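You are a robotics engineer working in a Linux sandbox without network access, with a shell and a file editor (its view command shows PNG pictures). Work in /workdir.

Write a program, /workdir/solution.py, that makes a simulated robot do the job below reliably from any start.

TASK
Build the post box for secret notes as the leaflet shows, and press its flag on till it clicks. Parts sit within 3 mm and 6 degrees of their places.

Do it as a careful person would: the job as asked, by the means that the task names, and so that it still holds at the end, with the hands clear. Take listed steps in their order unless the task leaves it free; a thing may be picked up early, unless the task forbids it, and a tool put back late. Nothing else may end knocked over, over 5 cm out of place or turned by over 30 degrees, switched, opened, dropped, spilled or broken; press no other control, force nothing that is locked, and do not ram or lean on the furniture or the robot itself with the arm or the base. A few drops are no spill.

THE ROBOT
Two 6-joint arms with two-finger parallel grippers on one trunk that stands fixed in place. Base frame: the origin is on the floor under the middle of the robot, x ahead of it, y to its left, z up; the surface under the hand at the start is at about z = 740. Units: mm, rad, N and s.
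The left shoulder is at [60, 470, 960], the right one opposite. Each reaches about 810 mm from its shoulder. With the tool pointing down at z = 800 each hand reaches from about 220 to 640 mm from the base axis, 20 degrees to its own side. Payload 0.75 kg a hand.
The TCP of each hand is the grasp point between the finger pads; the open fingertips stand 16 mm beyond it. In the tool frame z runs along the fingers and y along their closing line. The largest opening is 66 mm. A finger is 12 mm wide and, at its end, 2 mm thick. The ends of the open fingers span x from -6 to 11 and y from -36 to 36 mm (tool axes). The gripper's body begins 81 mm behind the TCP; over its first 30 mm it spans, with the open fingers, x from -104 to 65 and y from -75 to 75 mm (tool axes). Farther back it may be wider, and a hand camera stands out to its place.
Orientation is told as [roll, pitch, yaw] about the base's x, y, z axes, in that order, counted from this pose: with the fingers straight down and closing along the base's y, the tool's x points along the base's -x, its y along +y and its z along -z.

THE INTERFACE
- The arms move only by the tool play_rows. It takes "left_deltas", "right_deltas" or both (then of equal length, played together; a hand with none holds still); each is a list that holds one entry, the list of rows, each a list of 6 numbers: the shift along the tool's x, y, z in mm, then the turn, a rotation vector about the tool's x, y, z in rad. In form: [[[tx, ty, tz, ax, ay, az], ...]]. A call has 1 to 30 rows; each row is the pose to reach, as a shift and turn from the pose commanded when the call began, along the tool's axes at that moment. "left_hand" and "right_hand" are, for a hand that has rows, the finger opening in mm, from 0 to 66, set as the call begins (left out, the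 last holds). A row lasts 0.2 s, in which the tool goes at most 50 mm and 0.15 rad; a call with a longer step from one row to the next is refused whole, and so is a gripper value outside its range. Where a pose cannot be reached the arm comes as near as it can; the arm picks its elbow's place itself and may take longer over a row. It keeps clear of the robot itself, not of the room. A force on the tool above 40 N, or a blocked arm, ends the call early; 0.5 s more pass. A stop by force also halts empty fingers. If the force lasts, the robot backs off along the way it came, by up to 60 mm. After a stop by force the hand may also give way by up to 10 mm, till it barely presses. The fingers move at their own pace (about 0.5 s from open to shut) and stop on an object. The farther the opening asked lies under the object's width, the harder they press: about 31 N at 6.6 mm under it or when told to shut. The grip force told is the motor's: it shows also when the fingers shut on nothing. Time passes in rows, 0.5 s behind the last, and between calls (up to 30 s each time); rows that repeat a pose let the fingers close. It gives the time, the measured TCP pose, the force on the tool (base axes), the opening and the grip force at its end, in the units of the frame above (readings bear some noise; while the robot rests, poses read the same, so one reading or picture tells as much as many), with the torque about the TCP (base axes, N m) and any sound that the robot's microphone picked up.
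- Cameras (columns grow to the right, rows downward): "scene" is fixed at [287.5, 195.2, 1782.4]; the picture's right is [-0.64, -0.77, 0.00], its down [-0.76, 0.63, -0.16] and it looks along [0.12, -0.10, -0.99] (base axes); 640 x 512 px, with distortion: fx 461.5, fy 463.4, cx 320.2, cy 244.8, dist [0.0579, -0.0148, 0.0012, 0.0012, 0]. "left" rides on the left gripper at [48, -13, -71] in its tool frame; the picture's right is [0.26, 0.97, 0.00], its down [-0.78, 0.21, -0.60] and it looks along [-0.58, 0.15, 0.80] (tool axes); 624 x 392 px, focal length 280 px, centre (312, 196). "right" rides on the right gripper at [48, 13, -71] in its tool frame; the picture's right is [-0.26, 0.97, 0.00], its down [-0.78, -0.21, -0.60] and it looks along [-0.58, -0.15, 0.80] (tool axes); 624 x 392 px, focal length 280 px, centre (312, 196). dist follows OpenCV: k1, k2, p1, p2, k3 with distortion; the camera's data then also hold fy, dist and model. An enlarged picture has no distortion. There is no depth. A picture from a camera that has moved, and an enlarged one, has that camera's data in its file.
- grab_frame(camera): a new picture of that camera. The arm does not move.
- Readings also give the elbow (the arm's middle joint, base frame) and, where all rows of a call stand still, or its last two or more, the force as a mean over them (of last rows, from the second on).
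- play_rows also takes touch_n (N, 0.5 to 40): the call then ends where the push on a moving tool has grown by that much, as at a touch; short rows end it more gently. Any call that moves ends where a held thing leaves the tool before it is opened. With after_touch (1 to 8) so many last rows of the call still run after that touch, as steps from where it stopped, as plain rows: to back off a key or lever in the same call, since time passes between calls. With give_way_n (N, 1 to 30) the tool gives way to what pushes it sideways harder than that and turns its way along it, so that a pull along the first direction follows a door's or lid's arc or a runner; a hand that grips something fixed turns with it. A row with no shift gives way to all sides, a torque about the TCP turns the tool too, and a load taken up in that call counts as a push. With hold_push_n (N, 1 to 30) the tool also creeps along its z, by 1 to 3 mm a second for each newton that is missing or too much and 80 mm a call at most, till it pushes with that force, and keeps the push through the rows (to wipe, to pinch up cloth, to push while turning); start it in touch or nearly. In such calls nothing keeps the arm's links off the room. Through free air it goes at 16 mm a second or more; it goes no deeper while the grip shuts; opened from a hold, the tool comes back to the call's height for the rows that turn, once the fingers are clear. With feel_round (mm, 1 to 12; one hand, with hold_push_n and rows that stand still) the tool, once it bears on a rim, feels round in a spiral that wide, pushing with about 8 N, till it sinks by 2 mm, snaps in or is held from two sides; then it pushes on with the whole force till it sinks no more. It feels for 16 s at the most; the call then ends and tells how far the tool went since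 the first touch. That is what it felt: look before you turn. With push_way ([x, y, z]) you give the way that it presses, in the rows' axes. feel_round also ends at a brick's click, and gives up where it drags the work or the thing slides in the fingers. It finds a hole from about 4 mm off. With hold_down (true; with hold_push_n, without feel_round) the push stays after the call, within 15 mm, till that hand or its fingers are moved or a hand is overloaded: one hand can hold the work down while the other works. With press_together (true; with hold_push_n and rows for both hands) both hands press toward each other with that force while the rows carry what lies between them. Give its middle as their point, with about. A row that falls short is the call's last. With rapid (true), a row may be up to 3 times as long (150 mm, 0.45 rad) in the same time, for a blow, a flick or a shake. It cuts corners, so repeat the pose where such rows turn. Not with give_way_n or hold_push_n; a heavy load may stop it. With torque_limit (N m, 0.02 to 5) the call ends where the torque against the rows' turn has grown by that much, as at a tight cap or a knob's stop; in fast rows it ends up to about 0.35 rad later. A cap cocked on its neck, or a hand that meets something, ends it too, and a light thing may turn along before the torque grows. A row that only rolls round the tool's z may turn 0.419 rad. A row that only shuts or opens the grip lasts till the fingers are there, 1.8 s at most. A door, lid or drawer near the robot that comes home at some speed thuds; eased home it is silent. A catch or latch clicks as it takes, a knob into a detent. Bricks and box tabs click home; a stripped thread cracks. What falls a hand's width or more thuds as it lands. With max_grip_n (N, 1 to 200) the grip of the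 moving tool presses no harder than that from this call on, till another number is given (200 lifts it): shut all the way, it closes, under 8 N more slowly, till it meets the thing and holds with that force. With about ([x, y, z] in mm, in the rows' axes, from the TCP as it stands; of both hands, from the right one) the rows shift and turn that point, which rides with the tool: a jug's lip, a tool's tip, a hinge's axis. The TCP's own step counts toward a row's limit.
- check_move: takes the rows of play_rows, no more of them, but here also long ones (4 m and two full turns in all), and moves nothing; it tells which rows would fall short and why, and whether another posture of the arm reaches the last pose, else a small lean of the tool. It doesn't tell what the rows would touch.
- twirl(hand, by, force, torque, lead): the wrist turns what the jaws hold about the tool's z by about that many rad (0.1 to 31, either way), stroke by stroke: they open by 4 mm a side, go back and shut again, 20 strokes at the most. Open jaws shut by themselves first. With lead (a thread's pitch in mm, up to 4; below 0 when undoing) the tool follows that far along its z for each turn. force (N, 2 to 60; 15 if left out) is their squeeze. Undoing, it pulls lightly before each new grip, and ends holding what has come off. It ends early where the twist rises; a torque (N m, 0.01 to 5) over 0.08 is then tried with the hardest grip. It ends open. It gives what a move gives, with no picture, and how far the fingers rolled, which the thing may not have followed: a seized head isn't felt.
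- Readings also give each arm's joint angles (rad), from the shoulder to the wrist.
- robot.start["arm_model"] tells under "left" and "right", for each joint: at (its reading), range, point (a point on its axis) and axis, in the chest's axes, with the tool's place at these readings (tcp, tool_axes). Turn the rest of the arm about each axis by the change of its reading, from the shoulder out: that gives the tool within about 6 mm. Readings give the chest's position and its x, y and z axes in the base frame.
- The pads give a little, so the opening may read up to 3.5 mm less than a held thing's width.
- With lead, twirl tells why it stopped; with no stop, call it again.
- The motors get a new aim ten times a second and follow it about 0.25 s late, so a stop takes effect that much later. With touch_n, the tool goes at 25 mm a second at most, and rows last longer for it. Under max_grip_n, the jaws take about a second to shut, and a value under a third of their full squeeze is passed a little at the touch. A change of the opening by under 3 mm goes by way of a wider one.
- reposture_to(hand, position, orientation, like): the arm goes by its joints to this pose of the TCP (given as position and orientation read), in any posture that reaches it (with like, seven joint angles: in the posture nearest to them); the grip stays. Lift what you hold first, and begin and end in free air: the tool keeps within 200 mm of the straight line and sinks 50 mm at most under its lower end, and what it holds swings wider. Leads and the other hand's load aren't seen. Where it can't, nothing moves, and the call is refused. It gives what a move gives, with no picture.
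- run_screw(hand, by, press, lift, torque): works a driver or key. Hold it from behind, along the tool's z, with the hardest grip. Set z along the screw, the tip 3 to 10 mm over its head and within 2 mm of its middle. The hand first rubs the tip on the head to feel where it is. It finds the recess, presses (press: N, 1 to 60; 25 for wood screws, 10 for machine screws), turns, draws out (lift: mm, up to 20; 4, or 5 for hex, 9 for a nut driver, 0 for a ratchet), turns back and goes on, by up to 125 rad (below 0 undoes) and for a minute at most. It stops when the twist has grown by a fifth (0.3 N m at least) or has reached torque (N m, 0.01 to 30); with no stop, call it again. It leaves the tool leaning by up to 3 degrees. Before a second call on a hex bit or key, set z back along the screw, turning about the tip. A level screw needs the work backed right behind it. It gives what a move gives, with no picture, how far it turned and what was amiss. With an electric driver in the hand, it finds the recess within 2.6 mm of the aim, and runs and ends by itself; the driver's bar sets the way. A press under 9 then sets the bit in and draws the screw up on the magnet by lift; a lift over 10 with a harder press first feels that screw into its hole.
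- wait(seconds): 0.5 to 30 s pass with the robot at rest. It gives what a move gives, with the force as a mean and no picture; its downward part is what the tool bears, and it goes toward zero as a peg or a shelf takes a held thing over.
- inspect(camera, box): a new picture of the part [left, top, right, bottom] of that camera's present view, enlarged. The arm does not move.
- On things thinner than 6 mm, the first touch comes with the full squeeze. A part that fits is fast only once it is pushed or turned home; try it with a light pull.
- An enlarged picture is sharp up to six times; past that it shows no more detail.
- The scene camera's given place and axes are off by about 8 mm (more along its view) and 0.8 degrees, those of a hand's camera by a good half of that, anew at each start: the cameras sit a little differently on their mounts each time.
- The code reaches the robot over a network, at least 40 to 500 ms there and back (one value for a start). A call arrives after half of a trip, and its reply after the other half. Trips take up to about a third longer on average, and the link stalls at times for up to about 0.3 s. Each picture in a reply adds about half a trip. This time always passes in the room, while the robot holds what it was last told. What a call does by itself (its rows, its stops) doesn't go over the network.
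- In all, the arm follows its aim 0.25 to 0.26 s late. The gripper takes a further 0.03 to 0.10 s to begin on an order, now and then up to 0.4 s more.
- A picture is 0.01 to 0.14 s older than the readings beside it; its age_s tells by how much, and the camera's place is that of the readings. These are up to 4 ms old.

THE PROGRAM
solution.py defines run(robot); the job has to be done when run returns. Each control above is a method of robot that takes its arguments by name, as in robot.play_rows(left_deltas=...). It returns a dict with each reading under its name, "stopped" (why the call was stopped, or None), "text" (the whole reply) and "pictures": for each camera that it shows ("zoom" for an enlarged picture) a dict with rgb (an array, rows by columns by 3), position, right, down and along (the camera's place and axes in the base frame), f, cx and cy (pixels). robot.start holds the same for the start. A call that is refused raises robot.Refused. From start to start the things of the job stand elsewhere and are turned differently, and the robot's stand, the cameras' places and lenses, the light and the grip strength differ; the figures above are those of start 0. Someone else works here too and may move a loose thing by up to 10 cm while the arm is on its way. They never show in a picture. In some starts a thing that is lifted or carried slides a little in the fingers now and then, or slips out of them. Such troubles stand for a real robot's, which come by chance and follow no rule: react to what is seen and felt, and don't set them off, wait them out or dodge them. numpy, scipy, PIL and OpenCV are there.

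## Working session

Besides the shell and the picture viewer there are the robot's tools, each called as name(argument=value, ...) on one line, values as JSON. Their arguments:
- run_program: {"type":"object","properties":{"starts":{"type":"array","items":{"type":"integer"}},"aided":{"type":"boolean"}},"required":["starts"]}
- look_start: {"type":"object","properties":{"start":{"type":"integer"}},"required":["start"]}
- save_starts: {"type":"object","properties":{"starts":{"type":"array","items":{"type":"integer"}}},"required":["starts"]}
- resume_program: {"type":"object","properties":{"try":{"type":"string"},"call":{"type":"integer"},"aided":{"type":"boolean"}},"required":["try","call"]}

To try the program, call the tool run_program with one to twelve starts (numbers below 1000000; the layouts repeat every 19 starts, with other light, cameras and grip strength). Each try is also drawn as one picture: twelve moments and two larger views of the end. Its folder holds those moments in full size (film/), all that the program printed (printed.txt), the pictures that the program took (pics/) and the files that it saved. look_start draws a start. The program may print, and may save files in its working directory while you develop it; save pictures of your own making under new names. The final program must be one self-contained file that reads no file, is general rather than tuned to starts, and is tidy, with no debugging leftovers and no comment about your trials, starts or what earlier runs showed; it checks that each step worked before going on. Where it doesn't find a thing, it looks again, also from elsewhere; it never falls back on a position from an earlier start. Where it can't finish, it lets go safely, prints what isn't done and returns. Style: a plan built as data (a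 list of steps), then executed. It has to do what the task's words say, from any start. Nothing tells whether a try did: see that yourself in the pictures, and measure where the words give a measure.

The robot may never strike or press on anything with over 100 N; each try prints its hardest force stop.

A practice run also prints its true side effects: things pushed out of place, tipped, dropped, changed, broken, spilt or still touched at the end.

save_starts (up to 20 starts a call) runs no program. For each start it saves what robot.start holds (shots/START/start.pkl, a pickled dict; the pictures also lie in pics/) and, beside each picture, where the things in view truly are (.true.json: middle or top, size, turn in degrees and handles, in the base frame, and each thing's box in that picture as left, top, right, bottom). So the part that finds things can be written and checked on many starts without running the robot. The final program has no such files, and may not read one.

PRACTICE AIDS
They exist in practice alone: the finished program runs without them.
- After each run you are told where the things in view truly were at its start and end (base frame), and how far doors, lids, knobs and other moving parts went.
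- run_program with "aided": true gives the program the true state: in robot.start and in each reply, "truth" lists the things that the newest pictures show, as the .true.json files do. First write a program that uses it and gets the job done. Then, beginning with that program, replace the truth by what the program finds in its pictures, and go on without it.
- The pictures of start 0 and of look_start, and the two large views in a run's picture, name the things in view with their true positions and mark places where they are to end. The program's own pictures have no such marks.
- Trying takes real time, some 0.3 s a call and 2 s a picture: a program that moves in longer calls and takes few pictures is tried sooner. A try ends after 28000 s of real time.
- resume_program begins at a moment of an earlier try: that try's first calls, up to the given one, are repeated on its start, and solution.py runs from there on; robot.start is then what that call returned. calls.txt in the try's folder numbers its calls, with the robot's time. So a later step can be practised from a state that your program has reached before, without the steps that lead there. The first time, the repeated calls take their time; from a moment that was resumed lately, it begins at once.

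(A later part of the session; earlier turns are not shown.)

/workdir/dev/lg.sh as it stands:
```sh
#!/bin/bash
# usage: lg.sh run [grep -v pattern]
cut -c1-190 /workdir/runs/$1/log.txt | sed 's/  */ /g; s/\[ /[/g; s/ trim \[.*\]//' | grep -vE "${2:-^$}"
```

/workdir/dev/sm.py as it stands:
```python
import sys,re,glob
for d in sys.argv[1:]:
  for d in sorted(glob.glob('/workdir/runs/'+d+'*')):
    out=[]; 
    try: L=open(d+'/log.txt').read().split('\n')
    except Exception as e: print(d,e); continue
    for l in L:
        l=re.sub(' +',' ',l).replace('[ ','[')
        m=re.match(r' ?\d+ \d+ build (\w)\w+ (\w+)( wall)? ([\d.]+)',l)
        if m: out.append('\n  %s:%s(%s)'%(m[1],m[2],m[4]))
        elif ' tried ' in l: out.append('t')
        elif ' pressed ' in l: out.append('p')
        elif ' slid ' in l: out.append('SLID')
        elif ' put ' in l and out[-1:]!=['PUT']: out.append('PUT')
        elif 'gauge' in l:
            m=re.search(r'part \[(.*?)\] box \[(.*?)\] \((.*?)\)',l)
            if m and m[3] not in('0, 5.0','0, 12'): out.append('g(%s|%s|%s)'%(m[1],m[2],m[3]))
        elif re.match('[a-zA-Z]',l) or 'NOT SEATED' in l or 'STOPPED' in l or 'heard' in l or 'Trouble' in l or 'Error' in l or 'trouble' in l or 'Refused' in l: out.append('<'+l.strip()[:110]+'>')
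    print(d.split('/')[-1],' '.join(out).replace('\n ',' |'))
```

```bash
cd /workdir; python dev/sm.py 043_; dev/lg.sh 043_start167 "sink|sight" | head -150
```

```text
043_start166 SLID  | r:post(1.18) g(0.84, 0.89|0.89, 0.87|[0.93, 0.9, 0.89, 0.87, 0.84], 12, np.float64(1.2) g(0.82, 0.86|0.89, 0.83|[0.91, 0.83, 0.8, 0.88, 0.77], 5.0, np.float64(1.2) g(0.78, 0.83|0.89, 0.79|[0.89, 0.76, 0.8, 0.79, 0.72], 5.0, np.float64(1.3) t g(0.81, 0.85|0.88, 0.87|[0.91, 0.84, 0.79, 0.86, 0.78], 5.0, np.float64(1.2) g(0.81, 0.75|0.9, 0.81|[0.82, 0.83, 0.74, 0.8, 0.74], 5.0, np.float64(1.3) t g(0.78, 0.84|0.88, 0.85|[0.89, 0.82, 0.86, 0.79, 0.82], 5.0, np.float64(1.2) g(0.78, 0.8|0.89, 0.82|[0.86, 0.77, 0.84, 0.83, 0.74], 5.0, np.float64(1.3) t g(0.8, 0.85|0.9, 0.86|[0.91, 0.81, 0.85, 0.84, 0.84], 5.0, np.float64(1.2) g(0.78, 0.7|0.88, 0.81|[0.8, 0.83, 0.71, 0.7, 0.7], 5.0, np.float64(1.2) t  | r:post(0.32) g(0.83, 0.76|0.86, 0.79|[0.85, 0.83, 0.64, 0.81, 0.58], 12, np.float64(1.2) g(0.83, 0.72|0.85, 0.77|[0.84, 0.76, 0.76, 0.76, 0.82], 5.0, np.float64(1.1) g(0.69, 0.67|0.85, 0.73|[0.65, 0.73, 0.7, 0.69, 0.68], 5.0, np.float64(1.1) t g(0.75, 0.72|0.82, 0.72|[0.7, 0.71, 0.76, 0.68, 0.7], 5.0, np.float64(1.1) p SLID  | l:post(0.28) g(0.72, 0.73|0.92, 0.92|[0.79, 0.67, 0.69, 0.41, 0.78], 12, np.float64(1.2) g(0.72, 0.49|0.93, 0.91|[0.64, 0.62, 0.61, 0.61, 0.53], 5.0, np.float64(1.1) g(0.7, 0.53|0.91, 0.89|[0.51, 0.62, 0.6, 0.45, 0.36], 5.0, np.float64(1.1) t  | l:post(0.02) g(0.76, 0.67|0.85, 0.87|[0.8, 0.77, 0.8, 0.72, 0.56], 12, np.float64(0.5) g(0.75, 0.62|0.84, 0.9|[0.73, 0.73, 0.71, 0.62, 0.61], 5.0, np.float64(0.5) g(0.74, 0.63|0.77, 0.88|[0.79, 0.75, 0.58, 0.67, 0.57], 5.0, np.float64(0.7) t  | r:yellow(1.46) g(0.81, 0.85|0.89, 0.91|[0.94, 0.91, 0.86, 0.91, 0.9], 12, np.float64(0.6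) g(0.81, 0.83|0.92, 0.9|[0.91, 0.9, 0.88, 0.89, 0.88], 5.0, np.float64(0.6) g(0.8, 0.77|0.94, 0.9|[0.9, 0.87, 0.87, 0.87, 0.82], 5.0, np.float64(0.6) t  | r:blue(0.51) g(0.69, 0.91|0.91, 0.9|[0.94, 0.93, 0.81, 0.81, 0.92], 12, np.float64(0.8) g(0.67, 0.88|0.91, 0.91|[0.9, 0.87, 0.89, 0.79, 0.87], 5.0, np.float64(0.8) g(0.75, 0.86|0.91, 0.89|[0.92, 0.86, 0.89, 0.9, 0.74], 5.0, np.float64(0.8) t  | r:blue(0.05) g(0.79, 0.87|0.85, 0.85|[0.92, 0.89, 0.89, 0.89, 0.9], 12, np.float64(0.6) g(0.77, 0.86|0.86, 0.85|[0.91, 0.88, 0.86, 0.89, 0.8], 5.0, np.float64(0.6) g(0.75, 0.84|0.9, 0.84|[0.89, 0.87, 0.81, 0.74, 0.87], 5.0, np.float64(0.6) t  | r:red(0.04) g(0.82, 0.89|0.82, 0.83|[0.94, 0.91, 0.91, 0.88, 0.88], 12, np.float64(0.7) g(0.82, 0.79|0.76, 0.86|[0.88, 0.86, 0.86, 0.86, 0.87], 5.0, np.float64(0.6) g(0.81, 0.81|0.77, 0.86|[0.9, 0.85, 0.87, 0.88, 0.87], 5.0, np.float64(0.6) t  | l:roof(0.28) g(0.59, 0.72|0.0, 0.76|[0.74, 0.68, 0.7, 0.47, 0.64], 12, np.float64(3.9) g(0.63, 0.73|0.0, 0.83|[0.73, 0.69, 0.49, 0.67, 0.46], 5.0, np.float64(3.6) g(0.64, 0.75|0.0, 0.83|[0.76, 0.73, 0.72, 0.68, 0.69], 5.0, np.float64(3.6) t PUT  | r:flag(1.5) g(0.79, 0.73|0.84, 0.81|[0.83, 0.79, 0.78, 0.79, 0.78], 12, np.float64(0.7) g(0.75, 0.72|0.83, 0.81|[0.81, 0.78, 0.78, 0.72, 0.76], 5.0, np.float64(0.7) g(0.77, 0.78|0.82, 0.84|[0.86, 0.8, 0.77, 0.65, 0.56], 5.0, np.float64(0.7) t <call 559 play_rows heard: snap> <The post box is built.> <real time 1511 cpu 207>
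043_start167 SLID  | r:post(0.09) g(0.86, 0.79|0.91, 0.88|[0.92, 0.86, 0.89, 0.85, 0.9], 12, np.float64(1.2) g(0.84, 0.77|0.9, 0.89|[0.87, 0.87, 0.84, 0.78, 0.84], 5.0, np.float64(1.2) g(0.72, 0.74|0.88, 0.89|[0.76, 0.78, 0.82, 0.79, 0.77], 5.0, np.float64(1.2) t  | r:post(0.57) g(0.77, 0.81|0.84, 0.88|[0.89, 0.87, 0.86, 0.86, 0.87], 12, np.float64(0.6) g(0.78, 0.82|0.83, 0.87|[0.91, 0.88, 0.51, 0.88, 0.47], 5.0, np.float64(0.6) g(0.72, 0.77|0.82, 0.89|[0.87, 0.41, 0.43, 0.56, 0.85], 5.0, np.float64(0.8) t SLID  | l:post(0.4) g(0.83, 0.76|0.94, 0.79|[0.89, 0.86, 0.86, 0.69, 0.72], 12, np.float64(1.5) g(0.85, 0.73|0.9, 0.8|[0.86, 0.65, 0.8, 0.82, 0.72], 5.0, np.float64(1.5) g(0.77, 0.68|0.9, 0.78|[0.8, 0.77, 0.77, 0.75, 0.73], 5.0, np.float64(1.6) t  | l:post(0.02) g(0.82, 0.88|0.86, 0.9|[0.92, 0.89, 0.9, 0.75, 0.89], 12, np.float64(0.6) g(0.8, 0.89|0.8, 0.92|[0.91, 0.89, 0.73, 0.87, 0.46], 5.0, np.float64(0.6) g(0.74, 0.84|0.81, 0.91|[0.9, 0.87, 0.79, 0.75, 0.72], 5.0, np.float64(0.6) t  | r:yellow(0.07) g(0.89, 0.86|0.94, 0.93|[0.94, 0.91, 0.72, 0.91, 0.84], 12, np.float64(0.5) g(0.89, 0.91|0.94, 0.93|[0.96, 0.93, 0.85, 0.89, 0.93], 5.0, np.float64(0.5) g(0.88, 0.87|0.94, 0.93|[0.95, 0.92, 0.92, 0.68, 0.7], 5.0, np.float64(0.5) t  | r:blue(0.98) g(0.76, 0.71|0.94, 0.92|[0.81, 0.79, 0.78, 0.8, 0.76], 12, np.float64(0.5) g(0.76, 0.74|0.94, 0.9|[0.83, 0.84, 0.82, 0.8, 0.81], 5.0, np.float64(0.5) g(0.66, 0.71|0.95, 0.9|[0.77, 0.72, 0.75, 0.74, 0.75], 5.0, np.float64(0.4) t <slide the first blue wall in at a side: the blue wall doesn't sit right>  | l:blue(0.19) g(0.49, 0.52|0.78, 0.41|[0.44, 0.54, 0.54, 0.52, 0.55], 30, np.float64(0.8) g(0.26, 0.65|0.82, 0.51|[0.5, 0.6, 0.57, 0.54, 0.56], 5.0, np.float64(1.1) g(0.54, 0.78|0.89, 0.3|[0.64, 0.65, 0.66, 0.66, 0.77], 30, np.float64(1.2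) t g(0.7, 0.68|0.83, 0.3|[0.73, 0.7, 0.74, 0.69, 0.71], 30, np.float64(1.2) g(0.69, 0.79|0.78, 0.29|[0.83, 0.81, 0.79, 0.42, 0.41], 30, np.float64(1.0) g(0.72, 0.77|0.81, 0.28|[0.85, 0.68, 0.75, 0.79, 0.75], 30, np.float64(1.1) t g(0.66, 0.78|0.83, 0.27|[0.84, 0.8, 0.77, 0.39, 0.78], 30, np.float64(1.0) g(0.84, 0.87|0.83, 0.34|[0.93, 0.9, 0.9, 0.35, 0.9], 30, np.float64(0.8) t g(0.84, 0.82|0.77, 0.36|[0.89, 0.86, 0.86, 0.86, 0.62], 30, np.float64(1.2) g(0.82, 0.89|0.82, 0.39|[0.94, 0.91, 0.91, 0.92, 0.92], 30, np.float64(0.8) t g(0.47, 0.0|0.59, 0.21|[0.13, 0.1, 0.1, 0.1, 0.1], 30, np.float64(1.1) <slide the first blue wall in at a side: can't make out the blue wall at the box> SLID  | l:blue(1.22) g(0.81, 0.86|0.36, 0.6|[0.92, 0.89, 0.75, 0.75, 0.89], 30, np.float64(0.6) g(0.85, 0.85|0.37, 0.6|[0.92, 0.89, 0.83, 0.69, 0.89], 30, np.float64(0.5) g(0.83, 0.85|0.37, 0.59|[0.91, 0.89, 0.88, 0.89, 0.89], 30, np.float64(0.5) t SLID  | r:blue(0.17) g(0.79, 0.79|0.76, 0.68|[0.87, 0.82, 0.84, 0.83, 0.81], 12, np.float64(0.7) g(0.76, 0.83|0.76, 0.67|[0.86, 0.82, 0.84, 0.82, 0.5], 5.0, np.float64(0.6) g(0.77, 0.68|0.77, 0.68|[0.79, 0.78, 0.77, 0.45, 0.78], 5.0, np.float64(0.7) t <slide the second blue wall in at the other side: the blue wall doesn't sit right>  | r:blue(0.28) <slide the second blue wall in at the other side: the blue wall is not where it was>  | r:blue(0.15) <slide the second blue wall in at the other side: the blue wall is not where it was>  | r:blue(0.56) <slide the second blue wall in at the other side: the blue wall is not where it was>  | r:blue(0.62) <slide the second blue wall in at the other side: the blue wall is not where it was>  | r:blue(0.49) <slide the second blue wall in at the other side: the blue wall is not where it was>  | r:blue(0.28) <slide the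 second blue wall in at the other side: the blue wall is not where it was>  | r:blue(0.49) <slide the second blue wall in at the other side: the blue wall is not where it was> PUT <real time 2005 cpu 336>
043_start168 SLID  | l:post(0.06) g(0.76, 0.81|0.78, 0.95|[0.87, 0.82, 0.84, 0.84, 0.69], 12, np.float64(1.2) g(0.72, 0.75|0.76, 0.95|[0.81, 0.77, 0.59, 0.66, 0.67], 5.0, np.float64(1.1) g(0.61, 0.71|0.73, 0.94|[0.81, 0.67, 0.4, 0.63, 0.66], 5.0, np.float64(1.1) t  | l:post(0.97) g(0.78, 0.85|0.85, 0.83|[0.84, 0.81, 0.82, 0.87, 0.81], 12, np.float64(1.1) g(0.79, 0.84|0.84, 0.83|[0.85, 0.83, 0.6, 0.68, 0.7], 5.0, np.float64(1.1) g(0.74, 0.66|0.84, 0.83|[0.77, 0.76, 0.73, 0.65, 0.47], 5.0, np.float64(1.0) t  | l:post(0.51) g(0.86, 0.86|0.89, 0.9|[0.94, 0.91, 0.85, 0.81, 0.87], 12, np.float64(0.6) g(0.86, 0.86|0.87, 0.88|[0.91, 0.86, 0.78, 0.78, 0.78], 5.0, np.float64(0.6) g(0.81, 0.73|0.89, 0.89|[0.85, 0.8, 0.75, 0.69, 0.53], 5.0, np.float64(0.6) t  | l:post(0.02) g(0.78, 0.76|0.89, 0.95|[0.89, 0.86, 0.82, 0.86, 0.69], 12, np.float64(1.1) g(0.73, 0.79|0.88, 0.95|[0.89, 0.66, 0.54, 0.65, 0.85], 5.0, np.float64(1.2) g(0.67, 0.69|0.87, 0.95|[0.78, 0.36, 0.62, 0.49, 0.64], 5.0, np.float64(1.1) t g(0.73, 0.72|0.89, 0.95|[0.84, 0.57, 0.44, 0.82, 0.52], 5.0, np.float64(1.1) g(0.62, 0.59|0.85, 0.94|[0.75, 0.69, 0.5, 0.39, 0.65], 5.0, np.float64(1.2) t  | r:yellow(0.02) g(0.87, 0.84|0.94, 0.85|[0.94, 0.91, 0.91, 0.91, 0.86], 12, np.float64(0.5) g(0.69, 0.84|0.92, 0.81|[0.94, 0.91, 0.87, 0.86, 0.91], 5.0, np.float64(0.6) g(0.88, 0.84|0.94, 0.81|[0.94, 0.91, 0.77, 0.89, 0.86], 5.0, np.float64(0.6) t g(0.86, 0.85|0.92, 0.8|[0.94, 0.91, 0.9, 0.91, 0.69], 5.0, np.float64(0.6) g(0.88, 0.82|0.95, 0.8|[0.92, 0.89, 0.89, 0.89, 0.83], 5.0, np.float64(0.6) t  | r:blue(0.3) g(0.84, 0.78|0.93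, 0.93|[0.89, 0.86, 0.47, 0.44, 0.85], 12, np.float64(0.6) g(0.85, 0.77|0.92, 0.91|[0.89, 0.84, 0.85, 0.42, 0.46], 5.0, np.float64(0.5) g(0.82, 0.73|0.91, 0.9|[0.85, 0.84, 0.42, 0.83, 0.44], 5.0, np.float64(0.5) t  | r:blue(0.02) g(0.84, 0.76|0.86, 0.84|[0.87, 0.83, 0.84, 0.84, 0.42], 12, np.float64(0.8) g(0.81, 0.78|0.86, 0.84|[0.86, 0.82, 0.83, 0.38, 0.84], 5.0, np.float64(0.7) g(0.73, 0.73|0.87, 0.83|[0.82, 0.79, 0.79, 0.37, 0.79], 5.0, np.float64(0.6) t  | r:red(0.03) g(0.72, 0.89|0.9, 0.89|[0.9, 0.87, 0.84, 0.87, 0.73], 12, np.float64(0.9) g(0.7, 0.86|0.87, 0.89|[0.88, 0.85, 0.86, 0.8, 0.78], 5.0, np.float64(0.9) g(0.7, 0.86|0.88, 0.9|[0.87, 0.83, 0.85, 0.75, 0.84], 5.0, np.float64(0.9) t  | l:roof(0.24) g(0.72, 0.77|0.0, 0.8|[0.8, 0.79, 0.65, 0.51, 0.53], 12, np.float64(3.9) g(0.82, 0.83|0.0, 0.8|[0.87, 0.84, 0.52, 0.56, 0.72], 5.0, np.float64(3.6) g(0.79, 0.81|0.0, 0.85|[0.86, 0.83, 0.71, 0.74, 0.48], 5.0, np.float64(3.6) t  | l:flag(1.65) g(0.69, 0.7|0.8, 0.84|[0.78, 0.75, 0.66, 0.75, 0.53], 12, np.float64(0.7) g(0.67, 0.57|0.85, 0.83|[0.73, 0.67, 0.58, 0.65, 0.47], 5.0, np.float64(0.6) g(0.66, 0.71|0.84, 0.82|[0.76, 0.69, 0.77, 0.75, 0.49], 5.0, np.float64(0.6) t <call 488 play_rows heard: snap> <The post box is built.> <real time 1505 cpu 203>
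043_start169 PUT SLID  | l:post(0.41) g(0.75, 0.7|0.87, 0.82|[0.81, 0.74, 0.68, 0.71, 0.51], 12, np.float64(0.9) g(0.75, 0.77|0.87, 0.82|[0.86, 0.58, 0.51, 0.5, 0.53], 5.0, np.float64(0.9) g(0.68, 0.79|0.87, 0.82|[0.84, 0.75, 0.7, 0.7, 0.51], 5.0, np.float64(0.9) t g(0.71, 0.8|0.86, 0.84|[0.85, 0.72, 0.68, 0.81, 0.62], 5.0, np.float64(0.9) g(0.64, 0.71|0.89, 0.82|[0.77, 0.69, 0.68, 0.68, 0.58], 5.0, np.float64(0.8) t  | l:post(0.11) g(0.82, 0.74|0.93, 0.88|[0.83, 0.8, 0.58, 0.79, 0.74], 12, np.float64(0.6) g(0.82, 0.64|0.91, 0.86|[0.79, 0.81, 0.61, 0.56, 0.55], 5.0, np.float64(0.7) g(0.79, 0.67|0.91, 0.85|[0.78, 0.57, 0.64, 0.77, 0.75], 5.0, np.float64(0.8) t  | l:post(0.02) g(0.71, 0.79|0.81, 0.92|[0.83, 0.83, 0.8, 0.65, 0.72], 12, np.float64(1.0) g(0.6, 0.76|0.77, 0.92|[0.78, 0.74, 0.75, 0.59, 0.68], 5.0, np.float64(1.0) g(0.64, 0.72|0.73, 0.89|[0.71, 0.71, 0.64, 0.74, 0.64], 5.0, np.float64(1.0) t  | l:post(0.02) g(0.79, 0.8|0.88, 0.96|[0.83, 0.86, 0.85, 0.61, 0.4], 12, np.float64(1.1) g(0.75, 0.78|0.83, 0.96|[0.84, 0.62, 0.81, 0.62, 0.69], 5.0, np.float64(1.1) g(0.65, 0.52|0.8, 0.95|[0.75, 0.51, 0.6, 0.63, 0.58], 5.0, np.float64(1.2) t  | r:yellow(0.02) g(0.87, 0.87|0.89, 0.89|[0.95, 0.92, 0.93, 0.92, 0.92], 12, np.float64(0.9) g(0.88, 0.83|0.88, 0.92|[0.92, 0.89, 0.9, 0.9, 0.89], 5.0, np.float64(0.7) g(0.82, 0.83|0.93, 0.91|[0.91, 0.88, 0.88, 0.9, 0.89], 5.0, np.float64(0.7) t  | r:blue(0.4) g(0.75, 0.89|0.86, 0.91|[0.93, 0.88, 0.9, 0.79, 0.9], 12, np.float64(0.8) g(0.67, 0.89|0.89, 0.91|[0.88, 0.87, 0.87, 0.85, 0.78], 5.0, np.float64(0.8) g(0.66, 0.85|0.88, 0.9|[0.85, 0.8, 0.82, 0.79, 0.84], 5.0, np.float64(0.7) t  | r:blue(0.02) g(0.83, 0.87|0.91, 0.87|[0.92, 0.89, 0.89, 0.89, 0.87], 12, np.float64(0.6) g(0.81, 0.86|0.9, 0.87|[0.94, 0.87, 0.91, 0.89, 0.69], 5.0, np.float64(0.7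) g(0.71, 0.84|0.87, 0.86|[0.88, 0.85, 0.84, 0.86, 0.73], 5.0, np.float64(0.7) t  | r:red(0.75) g(0.69, 0.84|0.86, 0.91|[0.86, 0.81, 0.83, 0.51, 0.84], 12, np.float64(0.7) g(0.7, 0.77|0.88, 0.89|[0.84, 0.76, 0.49, 0.77, 0.81], 5.0, np.float64(0.7) g(0.69, 0.72|0.87, 0.88|[0.79, 0.49, 0.73, 0.77, 0.79], 5.0, np.float64(0.8) t  | l:roof(0.02) g(0.81, 0.84|0.33, 0.88|[0.86, 0.84, 0.62, 0.6, 0.77], 12, np.float64(2.1) g(0.78, 0.86|0.38, 0.82|[0.89, 0.76, 0.66, 0.79, 0.6], 5.0, np.float64(3.6) g(0.77, 0.86|0.4, 0.83|[0.88, 0.85, 0.74, 0.53, 0.52], 5.0, np.float64(2.0) t  | r:flag(0.87) g(0.66, 0.67|0.83, 0.82|[0.78, 0.75, 0.72, 0.66, 0.71], 12, np.float64(0.8) g(0.72, 0.75|0.79, 0.8|[0.81, 0.8, 0.72, 0.6, 0.58], 5.0, np.float64(0.8) g(0.75, 0.64|0.83, 0.82|[0.7, 0.71, 0.7, 0.59, 0.59], 5.0, np.float64(0.9) t <call 509 play_rows heard: snap> <The post box is built.> <real time 1405 cpu 191>
043_start170  | l:post(0.02) g(0.75, 0.86|0.82, 0.81|[0.89, 0.83, 0.81, 0.8, 0.78], 12, np.float64(0.9) g(0.76, 0.89|0.75, 0.81|[0.92, 0.75, 0.79, 0.74, 0.7], 5.0, np.float64(0.9) g(0.67, 0.73|0.78, 0.78|[0.77, 0.67, 0.66, 0.6, 0.67], 5.0, np.float64(0.8) t  | l:post(0.02) g(0.81, 0.54|0.88, 0.9|[0.73, 0.7, 0.76, 0.64, 0.67], 12, np.float64(1.1) g(0.79, 0.69|0.87, 0.91|[0.79, 0.79, 0.81, 0.58, 0.63], 5.0, np.float64(1.1) g(0.78, 0.71|0.79, 0.88|[0.78, 0.79, 0.78, 0.7, 0.64], 5.0, np.float64(1.1) t g(0.78, 0.69|0.87, 0.91|[0.79, 0.73, 0.76, 0.66, 0.57], 5.0, np.float64(1.1) g(0.72, 0.58|0.89, 0.89|[0.71, 0.75, 0.74, 0.68, 0.62], 5.0, np.float64(1.2) t  | l:post(0.02) g(0.85, 0.57|0.87, 0.82|[0.66, 0.61, 0.67, 0.68, 0.46], 12, np.float64(0.7) g(0.78, 0.61|0.83, 0.81|[0.8, 0.75, 0.77, 0.6, 0.47], 5.0, np.float64(0.8) g(0.83, 0.61|0.87, 0.82|[0.72, 0.71, 0.67, 0.42, 0.61], 5.0, np.float64(0.8)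 t g(0.83, 0.57|0.85, 0.82|[0.78, 0.64, 0.48, 0.71, 0.51], 5.0, np.float64(0.7) g(0.76, 0.59|0.85, 0.8|[0.74, 0.67, 0.65, 0.58, 0.59], 5.0, np.float64(0.8) t  | l:post(0.02) g(0.69, 0.76|0.85, 0.87|[0.87, 0.83, 0.8, 0.71, 0.84], 12, np.float64(0.7) g(0.8, 0.73|0.82, 0.85|[0.82, 0.72, 0.63, 0.71, 0.64], 5.0, np.float64(0.7) g(0.59, 0.65|0.79, 0.86|[0.74, 0.67, 0.69, 0.73, 0.58], 5.0, np.float64(0.8) t PUT SLID  | r:yellow(0.04) g(0.83, 0.86|0.86, 0.87|[0.94, 0.92, 0.9, 0.92, 0.83], 12, np.float64(0.5) g(0.86, 0.88|0.9, 0.87|[0.94, 0.92, 0.91, 0.9, 0.92], 5.0, np.float64(0.5) g(0.86, 0.85|0.89, 0.85|[0.94, 0.91, 0.9, 0.91, 0.89], 5.0, np.float64(0.5) t  | l:blue(0.28) g(0.77, 0.89|0.93, 0.89|[0.93, 0.88, 0.82, 0.9, 0.83], 12, np.float64(0.8) g(0.8, 0.85|0.92, 0.87|[0.91, 0.87, 0.88, 0.87, 0.83], 5.0, np.float64(0.8) g(0.78, 0.8|0.92, 0.87|[0.88, 0.84, 0.82, 0.85, 0.81], 5.0, np.float64(0.7) t  | r:blue(0.06) g(0.77, 0.89|0.88, 0.89|[0.92, 0.88, 0.82, 0.86, 0.83], 12, np.float64(0.6) g(0.77, 0.9|0.87, 0.85|[0.92, 0.87, 0.89, 0.77, 0.88], 5.0, np.float64(0.6) g(0.74, 0.88|0.88, 0.86|[0.89, 0.86, 0.84, 0.7, 0.86], 5.0, np.float64(0.6) t  | l:red(0.32) g(0.81, 0.87|0.93, 0.81|[0.9, 0.81, 0.78, 0.8, 0.73], 12, np.float64(0.7) g(0.83, 0.87|0.94, 0.82|[0.95, 0.92, 0.66, 0.64, 0.77], 5.0, np.float64(0.7) g(0.84, 0.77|0.91, 0.81|[0.88, 0.86, 0.62, 0.63, 0.86], 5.0, np.float64(0.7) t  | l:roof(0.02) g(0.62, 0.58|0.0, 0.8|[0.6, 0.61, 0.48, 0.44, 0.51], 12, np.float64(3.9) g(0.75, 0.62|0.0, 0.82|[0.64, 0.66, 0.62, 0.6, 0.52], 5.0, np.float64(3.6) g(0.79, 0.61|0.0, 0.78|[0.7, 0.66, 0.56, 0.6, 0.51], 5.0, np.float64(3.6) t  | l:flag(0.9) g(0.82, 0.71|0.84, 0.79|[0.79, 0.82, 0.74, 0.82, 0.78], 12, np.float64(0.8) g(0.77, 0.64|0.79, 0.77|[0.66, 0.74, 0.67, 0.76, 0.63], 5.0, np.float64(0.8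) g(0.78, 0.64|0.77, 0.76|[0.69, 0.68, 0.71, 0.72, 0.72], 5.0, np.float64(0.9) t g(0.75, 0.69|0.8, 0.76|[0.7, 0.68, 0.74, 0.64, 0.63], 5.0, np.float64(0.8) g(0.79, 0.62|0.69, 0.79|[0.78, 0.76, 0.7, 0.74, 0.65], 5.0, np.float64(0.8) t <call 506 play_rows heard: snap> <The post box is built.> <real time 1536 cpu 197>
< truncated lines 6-12 >
...9, 0.76|[0.83, 0.79, 0.68, 0.69, 0.65], 5.0, np.float64(1.2) g(0.7, 0.78|0.86, 0.74|[0.79, 0.72, 0.65, 0.71, 0.62], 5.0, np.float64(1.1) t  | r:post(0.81) g(0.74, 0.88|0.83, 0.85|[0.88, 0.84, 0.85, 0.83, 0.85], 12, np.float64(1.4) g(0.78, 0.87|0.83, 0.85|[0.91, 0.87, 0.87, 0.86, 0.84], 5.0, np.float64(1.4) g(0.75, 0.89|0.82, 0.84|[0.88, 0.88, 0.86, 0.87, 0.82], 5.0, np.float64(1.3) t SLID  | l:post(0.33) g(0.75, 0.79|0.88, 0.78|[0.84, 0.78, 0.72, 0.77, 0.67], 12, np.float64(0.9) g(0.76, 0.71|0.83, 0.78|[0.82, 0.8, 0.81, 0.53, 0.81], 5.0, np.float64(0.9) g(0.79, 0.62|0.81, 0.76|[0.76, 0.7, 0.74, 0.82, 0.67], 5.0, np.float64(0.9) t  | l:post(0.02) g(0.8, 0.87|0.86, 0.83|[0.92, 0.89, 0.89, 0.83, 0.76], 12, np.float64(0.5) g(0.76, 0.85|0.82, 0.84|[0.9, 0.85, 0.82, 0.86, 0.68], 5.0, np.float64(0.6) g(0.78, 0.83|0.82, 0.83|[0.89, 0.85, 0.88, 0.77, 0.85], 5.0, np.float64(0.6) t g(0.77, 0.84|0.84, 0.86|[0.89, 0.85, 0.87, 0.77, 0.56], 5.0, np.float64(0.6) g(0.71, 0.83|0.81, 0.83|[0.88, 0.84, 0.84, 0.8, 0.56], 5.0, np.float64(0.6) t  | r:yellow(0.22) g(0.86, 0.92|0.86, 0.92|[0.96, 0.93, 0.93, 0.88, 0.9], 12, np.float64(0.6) g(0.83, 0.88|0.82, 0.93|[0.93, 0.9, 0.91, 0.73, 0.9], 5.0, np.float64(0.6) g(0.85, 0.88|0.83, 0.94|[0.93, 0.91, 0.9, 0.82, 0.91], 5.0, np.float64(0.7) t  | r:blue(0.91) g(0.69, 0.75|0.86, 0.91|[0.81, 0.78, 0.77, 0.78, 0.77], 12, np.float64(0.5) g(0.68, 0.69|0.87, 0.91|[0.78, 0.73, 0.74, 0.75, 0.73], 5.0, np.float64(0.5) g(0.7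, 0.72|0.89, 0.92|[0.81, 0.78, 0.77, 0.39, 0.78], 5.0, np.float64(0.4) t g(0.66, 0.76|0.88, 0.9|[0.78, 0.74, 0.76, 0.75, 0.73], 5.0, np.float64(0.5) g(0.7, 0.76|0.89, 0.91|[0.82, 0.79, 0.79, 0.78, 0.78], 5.0, np.float64(0.5) t  | r:blue(0.02) g(0.76, 0.78|0.83, 0.85|[0.82, 0.8, 0.8, 0.82, 0.77], 12, np.float64(0.5) g(0.8, 0.63|0.79, 0.86|[0.74, 0.74, 0.74, 0.72, 0.43], 5.0, np.float64(0.5) g(0.72, 0.71|0.83, 0.86|[0.79, 0.75, 0.39, 0.76, 0.77], 5.0, np.float64(0.5) t  | r:red(0.02) g(0.6, 0.83|0.87, 0.9|[0.8, 0.76, 0.71, 0.74, 0.78], 12, np.float64(0.6) g(0.62, 0.86|0.88, 0.92|[0.82, 0.79, 0.79, 0.75, 0.79], 5.0, np.float64(0.6) g(0.66, 0.84|0.86, 0.91|[0.82, 0.68, 0.79, 0.79, 0.79], 5.0, np.float64(0.7) t  | l:roof(0.02) g(0.71, 0.8|0.0, 0.8|[0.82, 0.8, 0.68, 0.54, 0.75], 12, np.float64(3.9) g(0.71, 0.81|0.0, 0.81|[0.84, 0.83, 0.69, 0.5, 0.66], 5.0, np.float64(3.6) g(0.78, 0.72|0.0, 0.79|[0.77, 0.74, 0.68, 0.65, 0.6], 5.0, np.float64(3.6) t  | r:flag(0.69) g(0.62, 0.59|0.81, 0.84|[0.61, 0.6, 0.68, 0.23, 0.57], 12, np.float64(0.8) g(0.58, 0.6|0.78, 0.82|[0.68, 0.59, 0.63, 0.24, 0.59], 5.0, np.float64(0.8) g(0.6, 0.5|0.85, 0.84|[0.56, 0.66, 0.62, 0.48, 0.54], 5.0, np.float64(0.8) t <call 638 play_rows heard: snap> <The post box is built.> <real time 1974 cpu 357>
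 9 8 walls ['red wall', 'blue wall', 'yellow wall', 'blue wall']
 15 8 pennant -11.8 -19.2 32
 15 8 pennant -12.3 -19.7 -147
 15 8 pennant -12.0 -25.0 76
 15 8 pennant -12.1 -23.5 -64
 15 8 pennant -11.7 -15.4 166
 16 8 pennant -0.8 -10.4 -7
 16 8 pennant -1.5 -28.0 -74
 16 8 pennant -1.6 -18.7 166
 16 8 pennant -2.0 -21.6 22
 16 8 pennant -1.2 -30.0 -162
 17 8 pennant -12.3 -19.1 -44
 17 8 pennant 4.0 -0.1 41
 17 8 pennant -11.8 -12.0 140
 17 8 pennant -11.9 -14.4 136
 17 8 pennant 2.6 -11.1 -22
 18 8 pennant -12.7 -29.2 -73
 18 8 pennant -12.8 -29.6 102
 18 8 pennant -13.1 -25.3 42
 18 8 pennant -12.8 -30.7 -72
 18 8 pennant -12.9 -27.1 -129
 19 8 pennant -12.5 -26.0 -128
 19 8 pennant -12.5 -28.9 -71
 19 8 pennant -12.5 -27.7 117
 19 8 pennant -12.2 -27.2 60
 19 8 pennant -12.3 -26.4 -55
 19 8 v014 clutter 1014
 19 8 edge 296.0
 55 132 misfits [1.01 0.61 1.1 0.56 1.88 1.57 0.63 0.74 0.89 0.43 1.11 0.54 0.34 0.45] [514.26 -101.79 740. ] -20.433588479344095
 64 138 pennant -3.0 -3.0 0
 65 138 v024 clutter 1037
 65 138 edge 296.0
 65 138 slide right [514.23 -101.78 1.21] [376.8 -89.28 1.61] [-40.5 57.15 16. ] 0.02
 67 159 v025 spot 0.79 0.79 [513.62 -101.32 741.33] -0.0
 77 185 r down [-0.57 0.22 -0.37 0.02 0.07 -0.05] F [-1.4 -0.9 1.5] w 20.3
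 78 187 r closed [-0.07 0.45 -0.38 0.12 -0.07 -0.07] F [-0.6 -1. 4.1] w 9.3
 81 205 r slid [2.51 -0.01 0.27 0.06 0.08 -0.24] F [2.9 2.4 -2.8] w 9.3
 85 212 v026 spot 0.81 0.81 [379.12 -90.99 740.67] -0.8
 85 212 build right post 0.09 [390.42 15.75 740. ] [42. -42. 6.] [0. 0. 62.] 10.0
 87 225 v027 spot 0.85 0.85 [391.16 14.7 740.73] -0.4
 90 232 r down [0.82 -0.88 0.37 -0.06 -0.13 -0.24] F [-2.4 -4.6 1.8] w 36.0
 91 234 r closed [1.42 0.52 -0.23 0.06 -0.21 -0.22] F [-3.8 -4.5 0.3] w 19.1
 98 256 v028 gauge part [0.86, 0.79] box [0.91, 0.88] ([0.92, 0.86, 0.89, 0.85, 0.9], 12, np.float64(1.2)) base [379.04 -89.95 740.59] 91.48
 104 267 v029 gauge part [0.84, 0.77] box [0.9, 0.89] ([0.87, 0.87, 0.84, 0.78, 0.84], 5.0, np.float64(1.2)) base [379.31 -89.9 740.74] 91.48
 104 267 r ready [0.42 0.24 21.8 0.37 0.41 0.1 ] F [1.3 -0.4 0.3] w 19.1
 111 284 v030 gauge part [0.72, 0.74] box [0.88, 0.89] ([0.76, 0.78, 0.82, 0.79, 0.77], 5.0, np.float64(1.2)) base [378.99 -89.69 740.64] 91.46
 111 284 r tried [-0.14 -0.03 9.45 0.41 0.67 -0.8 ] F [-0.1 0.5 1.8] w 19.1 9.6
 118 299 v031 examine 0.91 0.87 0.85 [-0.04 0.18 0.31] [-0.07 -0.02 0.32]
 118 299 build right post 0.57 [427.16 61.04 740. ] [-42. 42. 6.] [0. 0. 62.] 19.0
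 121 314 v032 spot 0.83 0.83 [427.84 59.29 741.7 ] -0.7
 128 325 r down [-1.26 -0.78 -2.75 -0.52 0.3 0.1 ] F [-0.8 -0.4 -2.4] w 36.1
 129 327 r closed [-0.95 -0.36 -1.56 -0.37 0.19 0.09] F [0.5 0.9 0.8] w 19.2
 137 356 v033 gauge part [0.77, 0.81] box [0.84, 0.88] ([0.89, 0.87, 0.86, 0.86, 0.87], 12, np.float64(0.6)) base [380.28 -91.53 740.56] -178.47
 143 366 v034 gauge part [0.78, 0.82] box [0.83, 0.87] ([0.91, 0.88, 0.51, 0.88, 0.47], 5.0, np.float64(0.6)) base [380.43 -91.42 740.56] -178.59
 143 366 r ready [-0.75 -0.12 24.44 -0.1 -0.12 -0.07] F [-0.2 -0.7 0. ] w 19.2
 150 381 v035 gauge part [0.72, 0.77] box [0.82, 0.89] ([0.87, 0.41, 0.43, 0.56, 0.85], 5.0, np.float64(0.8)) base [380.4 -91.53 740.41] -178.56
 150 381 r tried [0.08 -0.55 10.47 -0.13 -0.17 0.03] F [-2. -0.4 1.6] w 19.1 10.5
 158 398 v036 examine 0.91 0.92 0.91 [0.09 -0.37 0.13] [-0.13 -0.11 -0.3 ]
 158 398 slide right [380.41 -91.16 -3.11] [367.94 8.76 -2.91] [57.15 40.5 16. ] 0.02
 161 413 v037 spot 0.86 0.8 [379.1 -90.83 741.27] 0.0
 169 438 r down [-1.66 -0.16 0.56 -0.03 0.02 -0.28] F [0.6 0.1 2.7] w 19.9
 170 440 r closed [-0.92 -0.04 0.01 -0.01 -0.23 -0.15] F [0.5 -1. 5.1] w 9.4
 172 451 r slid [1.56 -2.08 1.28 -0.02 0.01 -0.31] F [-0.5 -3.3 -0.2] w 9.4
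 176 458 v038 spot 0.84 0.79 [368.7 5.56 740.78] -0.8
 176 458 build left post 0.4 [494.86 156.11 740. ] [42. 42. 6.] [0. 0. 62.] 10.0
 179 474 v039 spot 0.77 0.77 [495.92 152.77 741.45] 0.7
 186 485 l down [-0.58 -0.88 -0.98 0.03 0.22 0. ] F [-2.3 1.5 -1.6] w 36.0
 187 487 l closed [-0.09 -0.88 -0.5 -0.02 0.15 0.03] F [-1.9 0.7 -1. ] w 19.3
 196 523 v040 gauge part [0.83, 0.76] box [0.94, 0.79] ([0.89, 0.86, 0.86, 0.69, 0.72], 12, np.float64(1.5)) base [369.34 6.25 739.85] -167.64
 203 538 v041 gauge part [0.85, 0.73] box [0.9, 0.8] ([0.86, 0.65, 0.8, 0.82, 0.72], 5.0, np.float64(1.5)) base [369.39 6. 740.24] -167.66
 203 538 l ready [0.46 0.16 20.02 -0.41 -0.18 0.01] F [1.2 -1.6 0.5] w 19.3
 210 552 v042 gauge part [0.77, 0.68] box [0.9, 0.78] ([0.8, 0.77, 0.77, 0.75, 0.73], 5.0, np.float64(1.6)) base [369.29 6.18 740.09] -167.81
 210 552 l tried [-0.01 -0.02 9.88 0.23 -0.04 0.39] F [-1.7 3. 0.7] w 19.3 9.9
 218 568 v043 examine 0.92 0.94 0.94 [-0.08 -0.36 0.49] [-0.05 0.04 -0.94]
 218 568 build left post 0.02 [493.84 70.57 740. ] [42. -42. 6.] [0. 0. 62.] 10.0
 222 585 v044 spot 0.88 0.88 [494.1 69.25 741.03] 0.2
 230 597 l down [-0.52 -0.74 0.13 0.08 -0.14 -0.14] F [-1.1 0.2 -0.6] w 36.1
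 231 599 l closed [0.05 -0.02 0.28 0.31 -0.29 -0.23] F [1. 0. -0.1] w 19.1
 237 616 v045 gauge part [0.82, 0.88] box [0.86, 0.9] ([0.92, 0.89, 0.9, 0.75, 0.89], 12, np.float64(0.6)) base [370.14 5.79 740.35] -167.52
 244 632 v046 gauge part [0.8, 0.89] box [0.8, 0.92] ([0.91, 0.89, 0.73, 0.87, 0.46], 5.0, np.float64(0.6)) base [370.07 5.89 740.63] -167.51
 244 632 l ready [-0.68 0.25 21.85 0.01 -0.02 -0.06] F [-0.5 1.5 1.3] w 19.1
 251 650 v047 gauge part [0.74, 0.84] box [0.81, 0.91] ([0.9, 0.87, 0.79, 0.75, 0.72], 5.0, np.float64(0.6)) base [369.92 6.04 740.79] -167.54
 251 650 l tried [0.05 0.09 10.12 -0.35 -0.02 -0.02] F [-1.1 0.4 1.2] w 19.1 10.2
 259 668 v048 examine 0.92 0.93 0.94 [0.15 0.12 0.21] [-0.15 0.36 -0.17]
 259 668 build right yellow wall 0.07 [504.13 -258.02 746. ] [42. -0. 20.] [0. 0. 61.] 10.0
 262 690 v049 spot 0.91 0.83 [503.71 -255.32 745.56] -0.1
 269 702 r down [0.98 -0.45 -0.85 0.14 -0.02 -0.16] F [3.3 1. -1.4] w 18.6
 270 704 r closed [0.69 -0.23 -0.3 -0.22 -0.14 0.21] F [1.2 0.6 1. ] w 2.9
 278 735 v050 gauge part [0.89, 0.86] box [0.94, 0.93] ([0.94, 0.91, 0.72, 0.91, 0.84], 12, np.float64(0.5)) base [369.8 5.44 740.95] -167.87
 285 748 v051 gauge part [0.89, 0.91] box [0.94, 0.93] ([0.96, 0.93, 0.85, 0.89, 0.93], 5.0, np.float64(0.5)) base [369.66 5.32 740.98] -167.88
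 285 748 r ready [-0.57 0.49 86.08 -0.14 0.14 -0.12] F [-0.3 -0.1 0.5] w 2.9
 292 764 v052 gauge part [0.88, 0.87] box [0.94, 0.93] ([0.95, 0.92, 0.92, 0.68, 0.7], 5.0, np.float64(0.5)) base [369.44 5.5 741.03] -167.85
 292 764 r tried [-0.41 0.31 70.61 -0.42 0.17 -0.03] F [-0.3 0.4 2.2] w 2.9 70.9
 304 797 v053 examine 0.94 0.87 0.86 [-0.41 0.18 0.21] [-0.16 0.09 -0.03]
 304 797 build right blue wall 0.98 [465.5 -255.29 745.68] [-0. -42. 20.] [0. 0. 61.] 19.0
 308 818 v054 spot 0.94 0.88 [465.7 -255.25 745.46] -0.1
 313 827 r down [0.62 0.51 -0.24 0.36 -0.1 -0.2 ] F [3.9 2.1 -0.3] w 18.0
 314 829 r closed [0.44 0.61 -0.15 0.36 -0.09 -0.19] F [2. 1.2 -0.7] w 3.1
 320 850 v055 gauge part [0.76, 0.71] box [0.94, 0.92] ([0.81, 0.79, 0.78, 0.8, 0.76], 12, np.float64(0.5)) base [369.01 6.34 740.73] -168.01
 326 861 v056 gauge part [0.76, 0.74] box [0.94, 0.9] ([0.83, 0.84, 0.82, 0.8, 0.81], 5.0, np.float64(0.5)) base [368.92 5.82 740.74] -167.84
 326 861 r ready [-1.09 -1.59 82.94 0.66 0.09 -0.21] F [-2.3 -4. 0.6] w 3.1
 333 875 v057 gauge part [0.66, 0.71] box [0.95, 0.9] ([0.77, 0.72, 0.75, 0.74, 0.75], 5.0, np.float64(0.4)) base [368.64 5.92 740.9 ] -167.79
 333 875 r tried [-0.57 1.55 71.99 1.51 0.16 -0.08] F [-2.1 -2.9 0.4] w 3.1 72.9
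 346 911 v058 examine 0.86 0.46 0.42 [2.04 5.65 11.87] [3.31 -1.3 -0.99]
slide the first blue wall in at a side: the blue wall doesn't sit right
 352 926 pennant -1.7 -2.0 1
 353 926 v063 clutter 1033
 353 926 edge 296.0
 353 926 build left blue wall 0.19 [350.17 48.58 771.95] [-0. -42. 20.] [0. 0. 61.] 0.0
 356 946 v064 spot 0.88 0.51 [353.15 47.26 772.32] 0.4
 360 955 l down [-0.91 -0.81 -0.08 0.16 -0.13 -0.16] F [0.9 0.2 1.8] w 18.5
 361 957 l closed [-1.98 -0.96 -1.15 0.22 0.13 -0.14] F [-0.2 1.2 1.4] w 3.0
 370 993 v065 gauge part [0.49, 0.52] box [0.78, 0.41] ([0.44, 0.54, 0.54, 0.52, 0.55], 30, np.float64(0.8)) base [367.33 6.47 740.7 ] -167.6
 376 1008 v066 gauge part [0.26, 0.65] box [0.82, 0.51] ([0.5, 0.6, 0.57, 0.54, 0.56], 5.0, np.float64(1.1)) base [367.72 6.33 739.99] -167.3
 376 1008 l ready [-3.02 -4.73 88.02 -9.43 -0.32 -2.35] F [0.3 2.3 3.7] w 3.3
 383 1025 v067 gauge part [0.54, 0.78] box [0.89, 0.3] ([0.64, 0.65, 0.66, 0.66, 0.77], 30, np.float64(1.2)) base [367.11 3.28 739.94] -165.62
 383 1025 l tried [1.46 8.55 69.4 1.47 -0.08 0.07] F [0.5 0.5 1.2] w 3.1 70.3
 386 1032 v068 gauge part [0.7, 0.68] box [0.83, 0.3] ([0.73, 0.7, 0.74, 0.69, 0.71], 30, np.float64(1.2)) base [366.97 3.41 739.72] -165.38
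 386 1032 l lifted [-1.11 14.21 73.75 6.09 1.26 0.14] F [0. -0.3 -1.5] w 3.1 -0.2783410444783385
 395 1053 v069 gauge part [0.69, 0.79] box [0.78, 0.29] ([0.83, 0.81, 0.79, 0.42, 0.41], 30, np.float64(1.0)) base [367.35 3.09 739.7 ] -165.31
 395 1053 l ready [-0.38 1.61 86.64 -0.47 -0.62 1.26] F [0.9 0.5 1.1] w 3.1
 402 1071 v070 gauge part [0.72, 0.77] box [0.81, 0.28] ([0.85, 0.68, 0.75, 0.79, 0.75], 30, np.float64(1.1)) base [366.77 3.12 739.93] -165.28
 402 1071 l tried [1.11 0.68 74.03 -0.98 -0.45 -1.17] F [-0.1 0.7 0.9] w 3.1 74.6
 409 1088 v071 gauge part [0.66, 0.78] box [0.83, 0.27] ([0.84, 0.8, 0.77, 0.39, 0.78], 30, np.float64(1.0)) base [367.28 2.92 739.88] -165.34
 409 1088 l ready [-0.79 -0.17 81.93 -0.08 -0.32 1.29] F [1.9 -0.2 1.7] w 3.1
 415 1102 v072 gauge part [0.84, 0.87] box [0.83, 0.34] ([0.93, 0.9, 0.9, 0.35, 0.9], 30, np.float64(0.8)) base [366.96 3.48 739.46] -165.15
 415 1102 l tried [2.51 -5.35 72.43 -5.7 -0.51 -1.72] F [0.4 0.1 0.7] w 3.1 75.7
 422 1121 v073 gauge part [0.84, 0.82] box [0.77, 0.36] ([0.89, 0.86, 0.86, 0.86, 0.62], 30, np.float64(1.2)) base [367.41 3.65 739.65] -165.42
 422 1121 l ready [-3.18 -1.17 81.37 0.19 0.82 -0.02] F [-3. 5. -0.3] w 3.1
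 428 1138 v074 gauge part [0.82, 0.89] box [0.82, 0.39] ([0.94, 0.91, 0.91, 0.92, 0.92], 30, np.float64(0.8)) base [367.28 3.32 739.14] -165.5
 428 1138 l tried [0.47 0.96 71.82 0.45 0.22 -0.71] F [-1.2 0.7 1.2] w 3.1 72.1
 438 1167 v075 gauge part [0.47, 0.0] box [0.59, 0.21] ([0.13, 0.1, 0.1, 0.1, 0.1], 30, np.float64(1.1)) base [367.28 3.3 739.46] -165.25
slide the first blue wall in at a side: can't make out the blue wall at the box
 447 1198 pennant -1.7 -2.0 1
 448 1198 v080 clutter 1056
 448 1198 edge 296.0
 448 1198 slide right [364.89 4.08 -2.89] [377.35 16.58 2.6 ] [42. 42. 68.] 0.32
 451 1217 v081 spot 0.54 0.67 [366.39 2.98 741.01] -0.1
 456 1228 r down [0.79 0.02 -0.88 -0. 0.03 -0.04] F [1.4 1. -0.3] w 35.6
 457 1230 r closed [0.75 0.34 -0.77 0.15 -0.14 -0.03] F [3.6 3. 0.9] w 19.4
 460 1250 r slid [0.49 -1.84 1.6 -0.55 -0.11 0.43] F [-2.7 -5.6 0.6] w 19.4
 464 1257 v082 spot 0.54 0.76 [377.04 17.15 741.05] 2.3
 464 1257 build left blue wall 1.22 [288.8 471.02 932.88] [0. 42. 20.] [0. 0. 61.] 5.0
 471 1288 v083 gauge part [0.81, 0.86] box [0.36, 0.6] ([0.92, 0.89, 0.75, 0.75, 0.89], 30, np.float64(0.6)) base [377.97 16.9 740.14] 151.9
 479 1306 v084 gauge part [0.85, 0.85] box [0.37, 0.6] ([0.92, 0.89, 0.83, 0.69, 0.89], 30, np.float64(0.5)) base [377.22 17.22 740.5 ] 152.06
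 479 1306 l ready [0.24 0.89 85.99 0.03 -0.3 0.07] F [2.3 -3.5 0.3] w 3.1
 486 1324 v085 gauge part [0.83, 0.85] box [0.37, 0.59] ([0.91, 0.89, 0.88, 0.89, 0.89], 30, np.float64(0.5)) base [377.4 17.27 740.27] 152.14
 486 1324 l tried [-0.01 0.43 71.62 -0.34 -0.42 0.17] F [-0.7 -0.7 1. ] w 3.1 71.8
 498 1356 v086 examine 0.57 0.9 0.78 [0.49 -5.62 -0.11] [1.05 0.16 -0.47]
 498 1356 slide right [378.13 16.45 2.65] [378.09 -70.98 -3.03] [0. 42. 81.] 0.32
```

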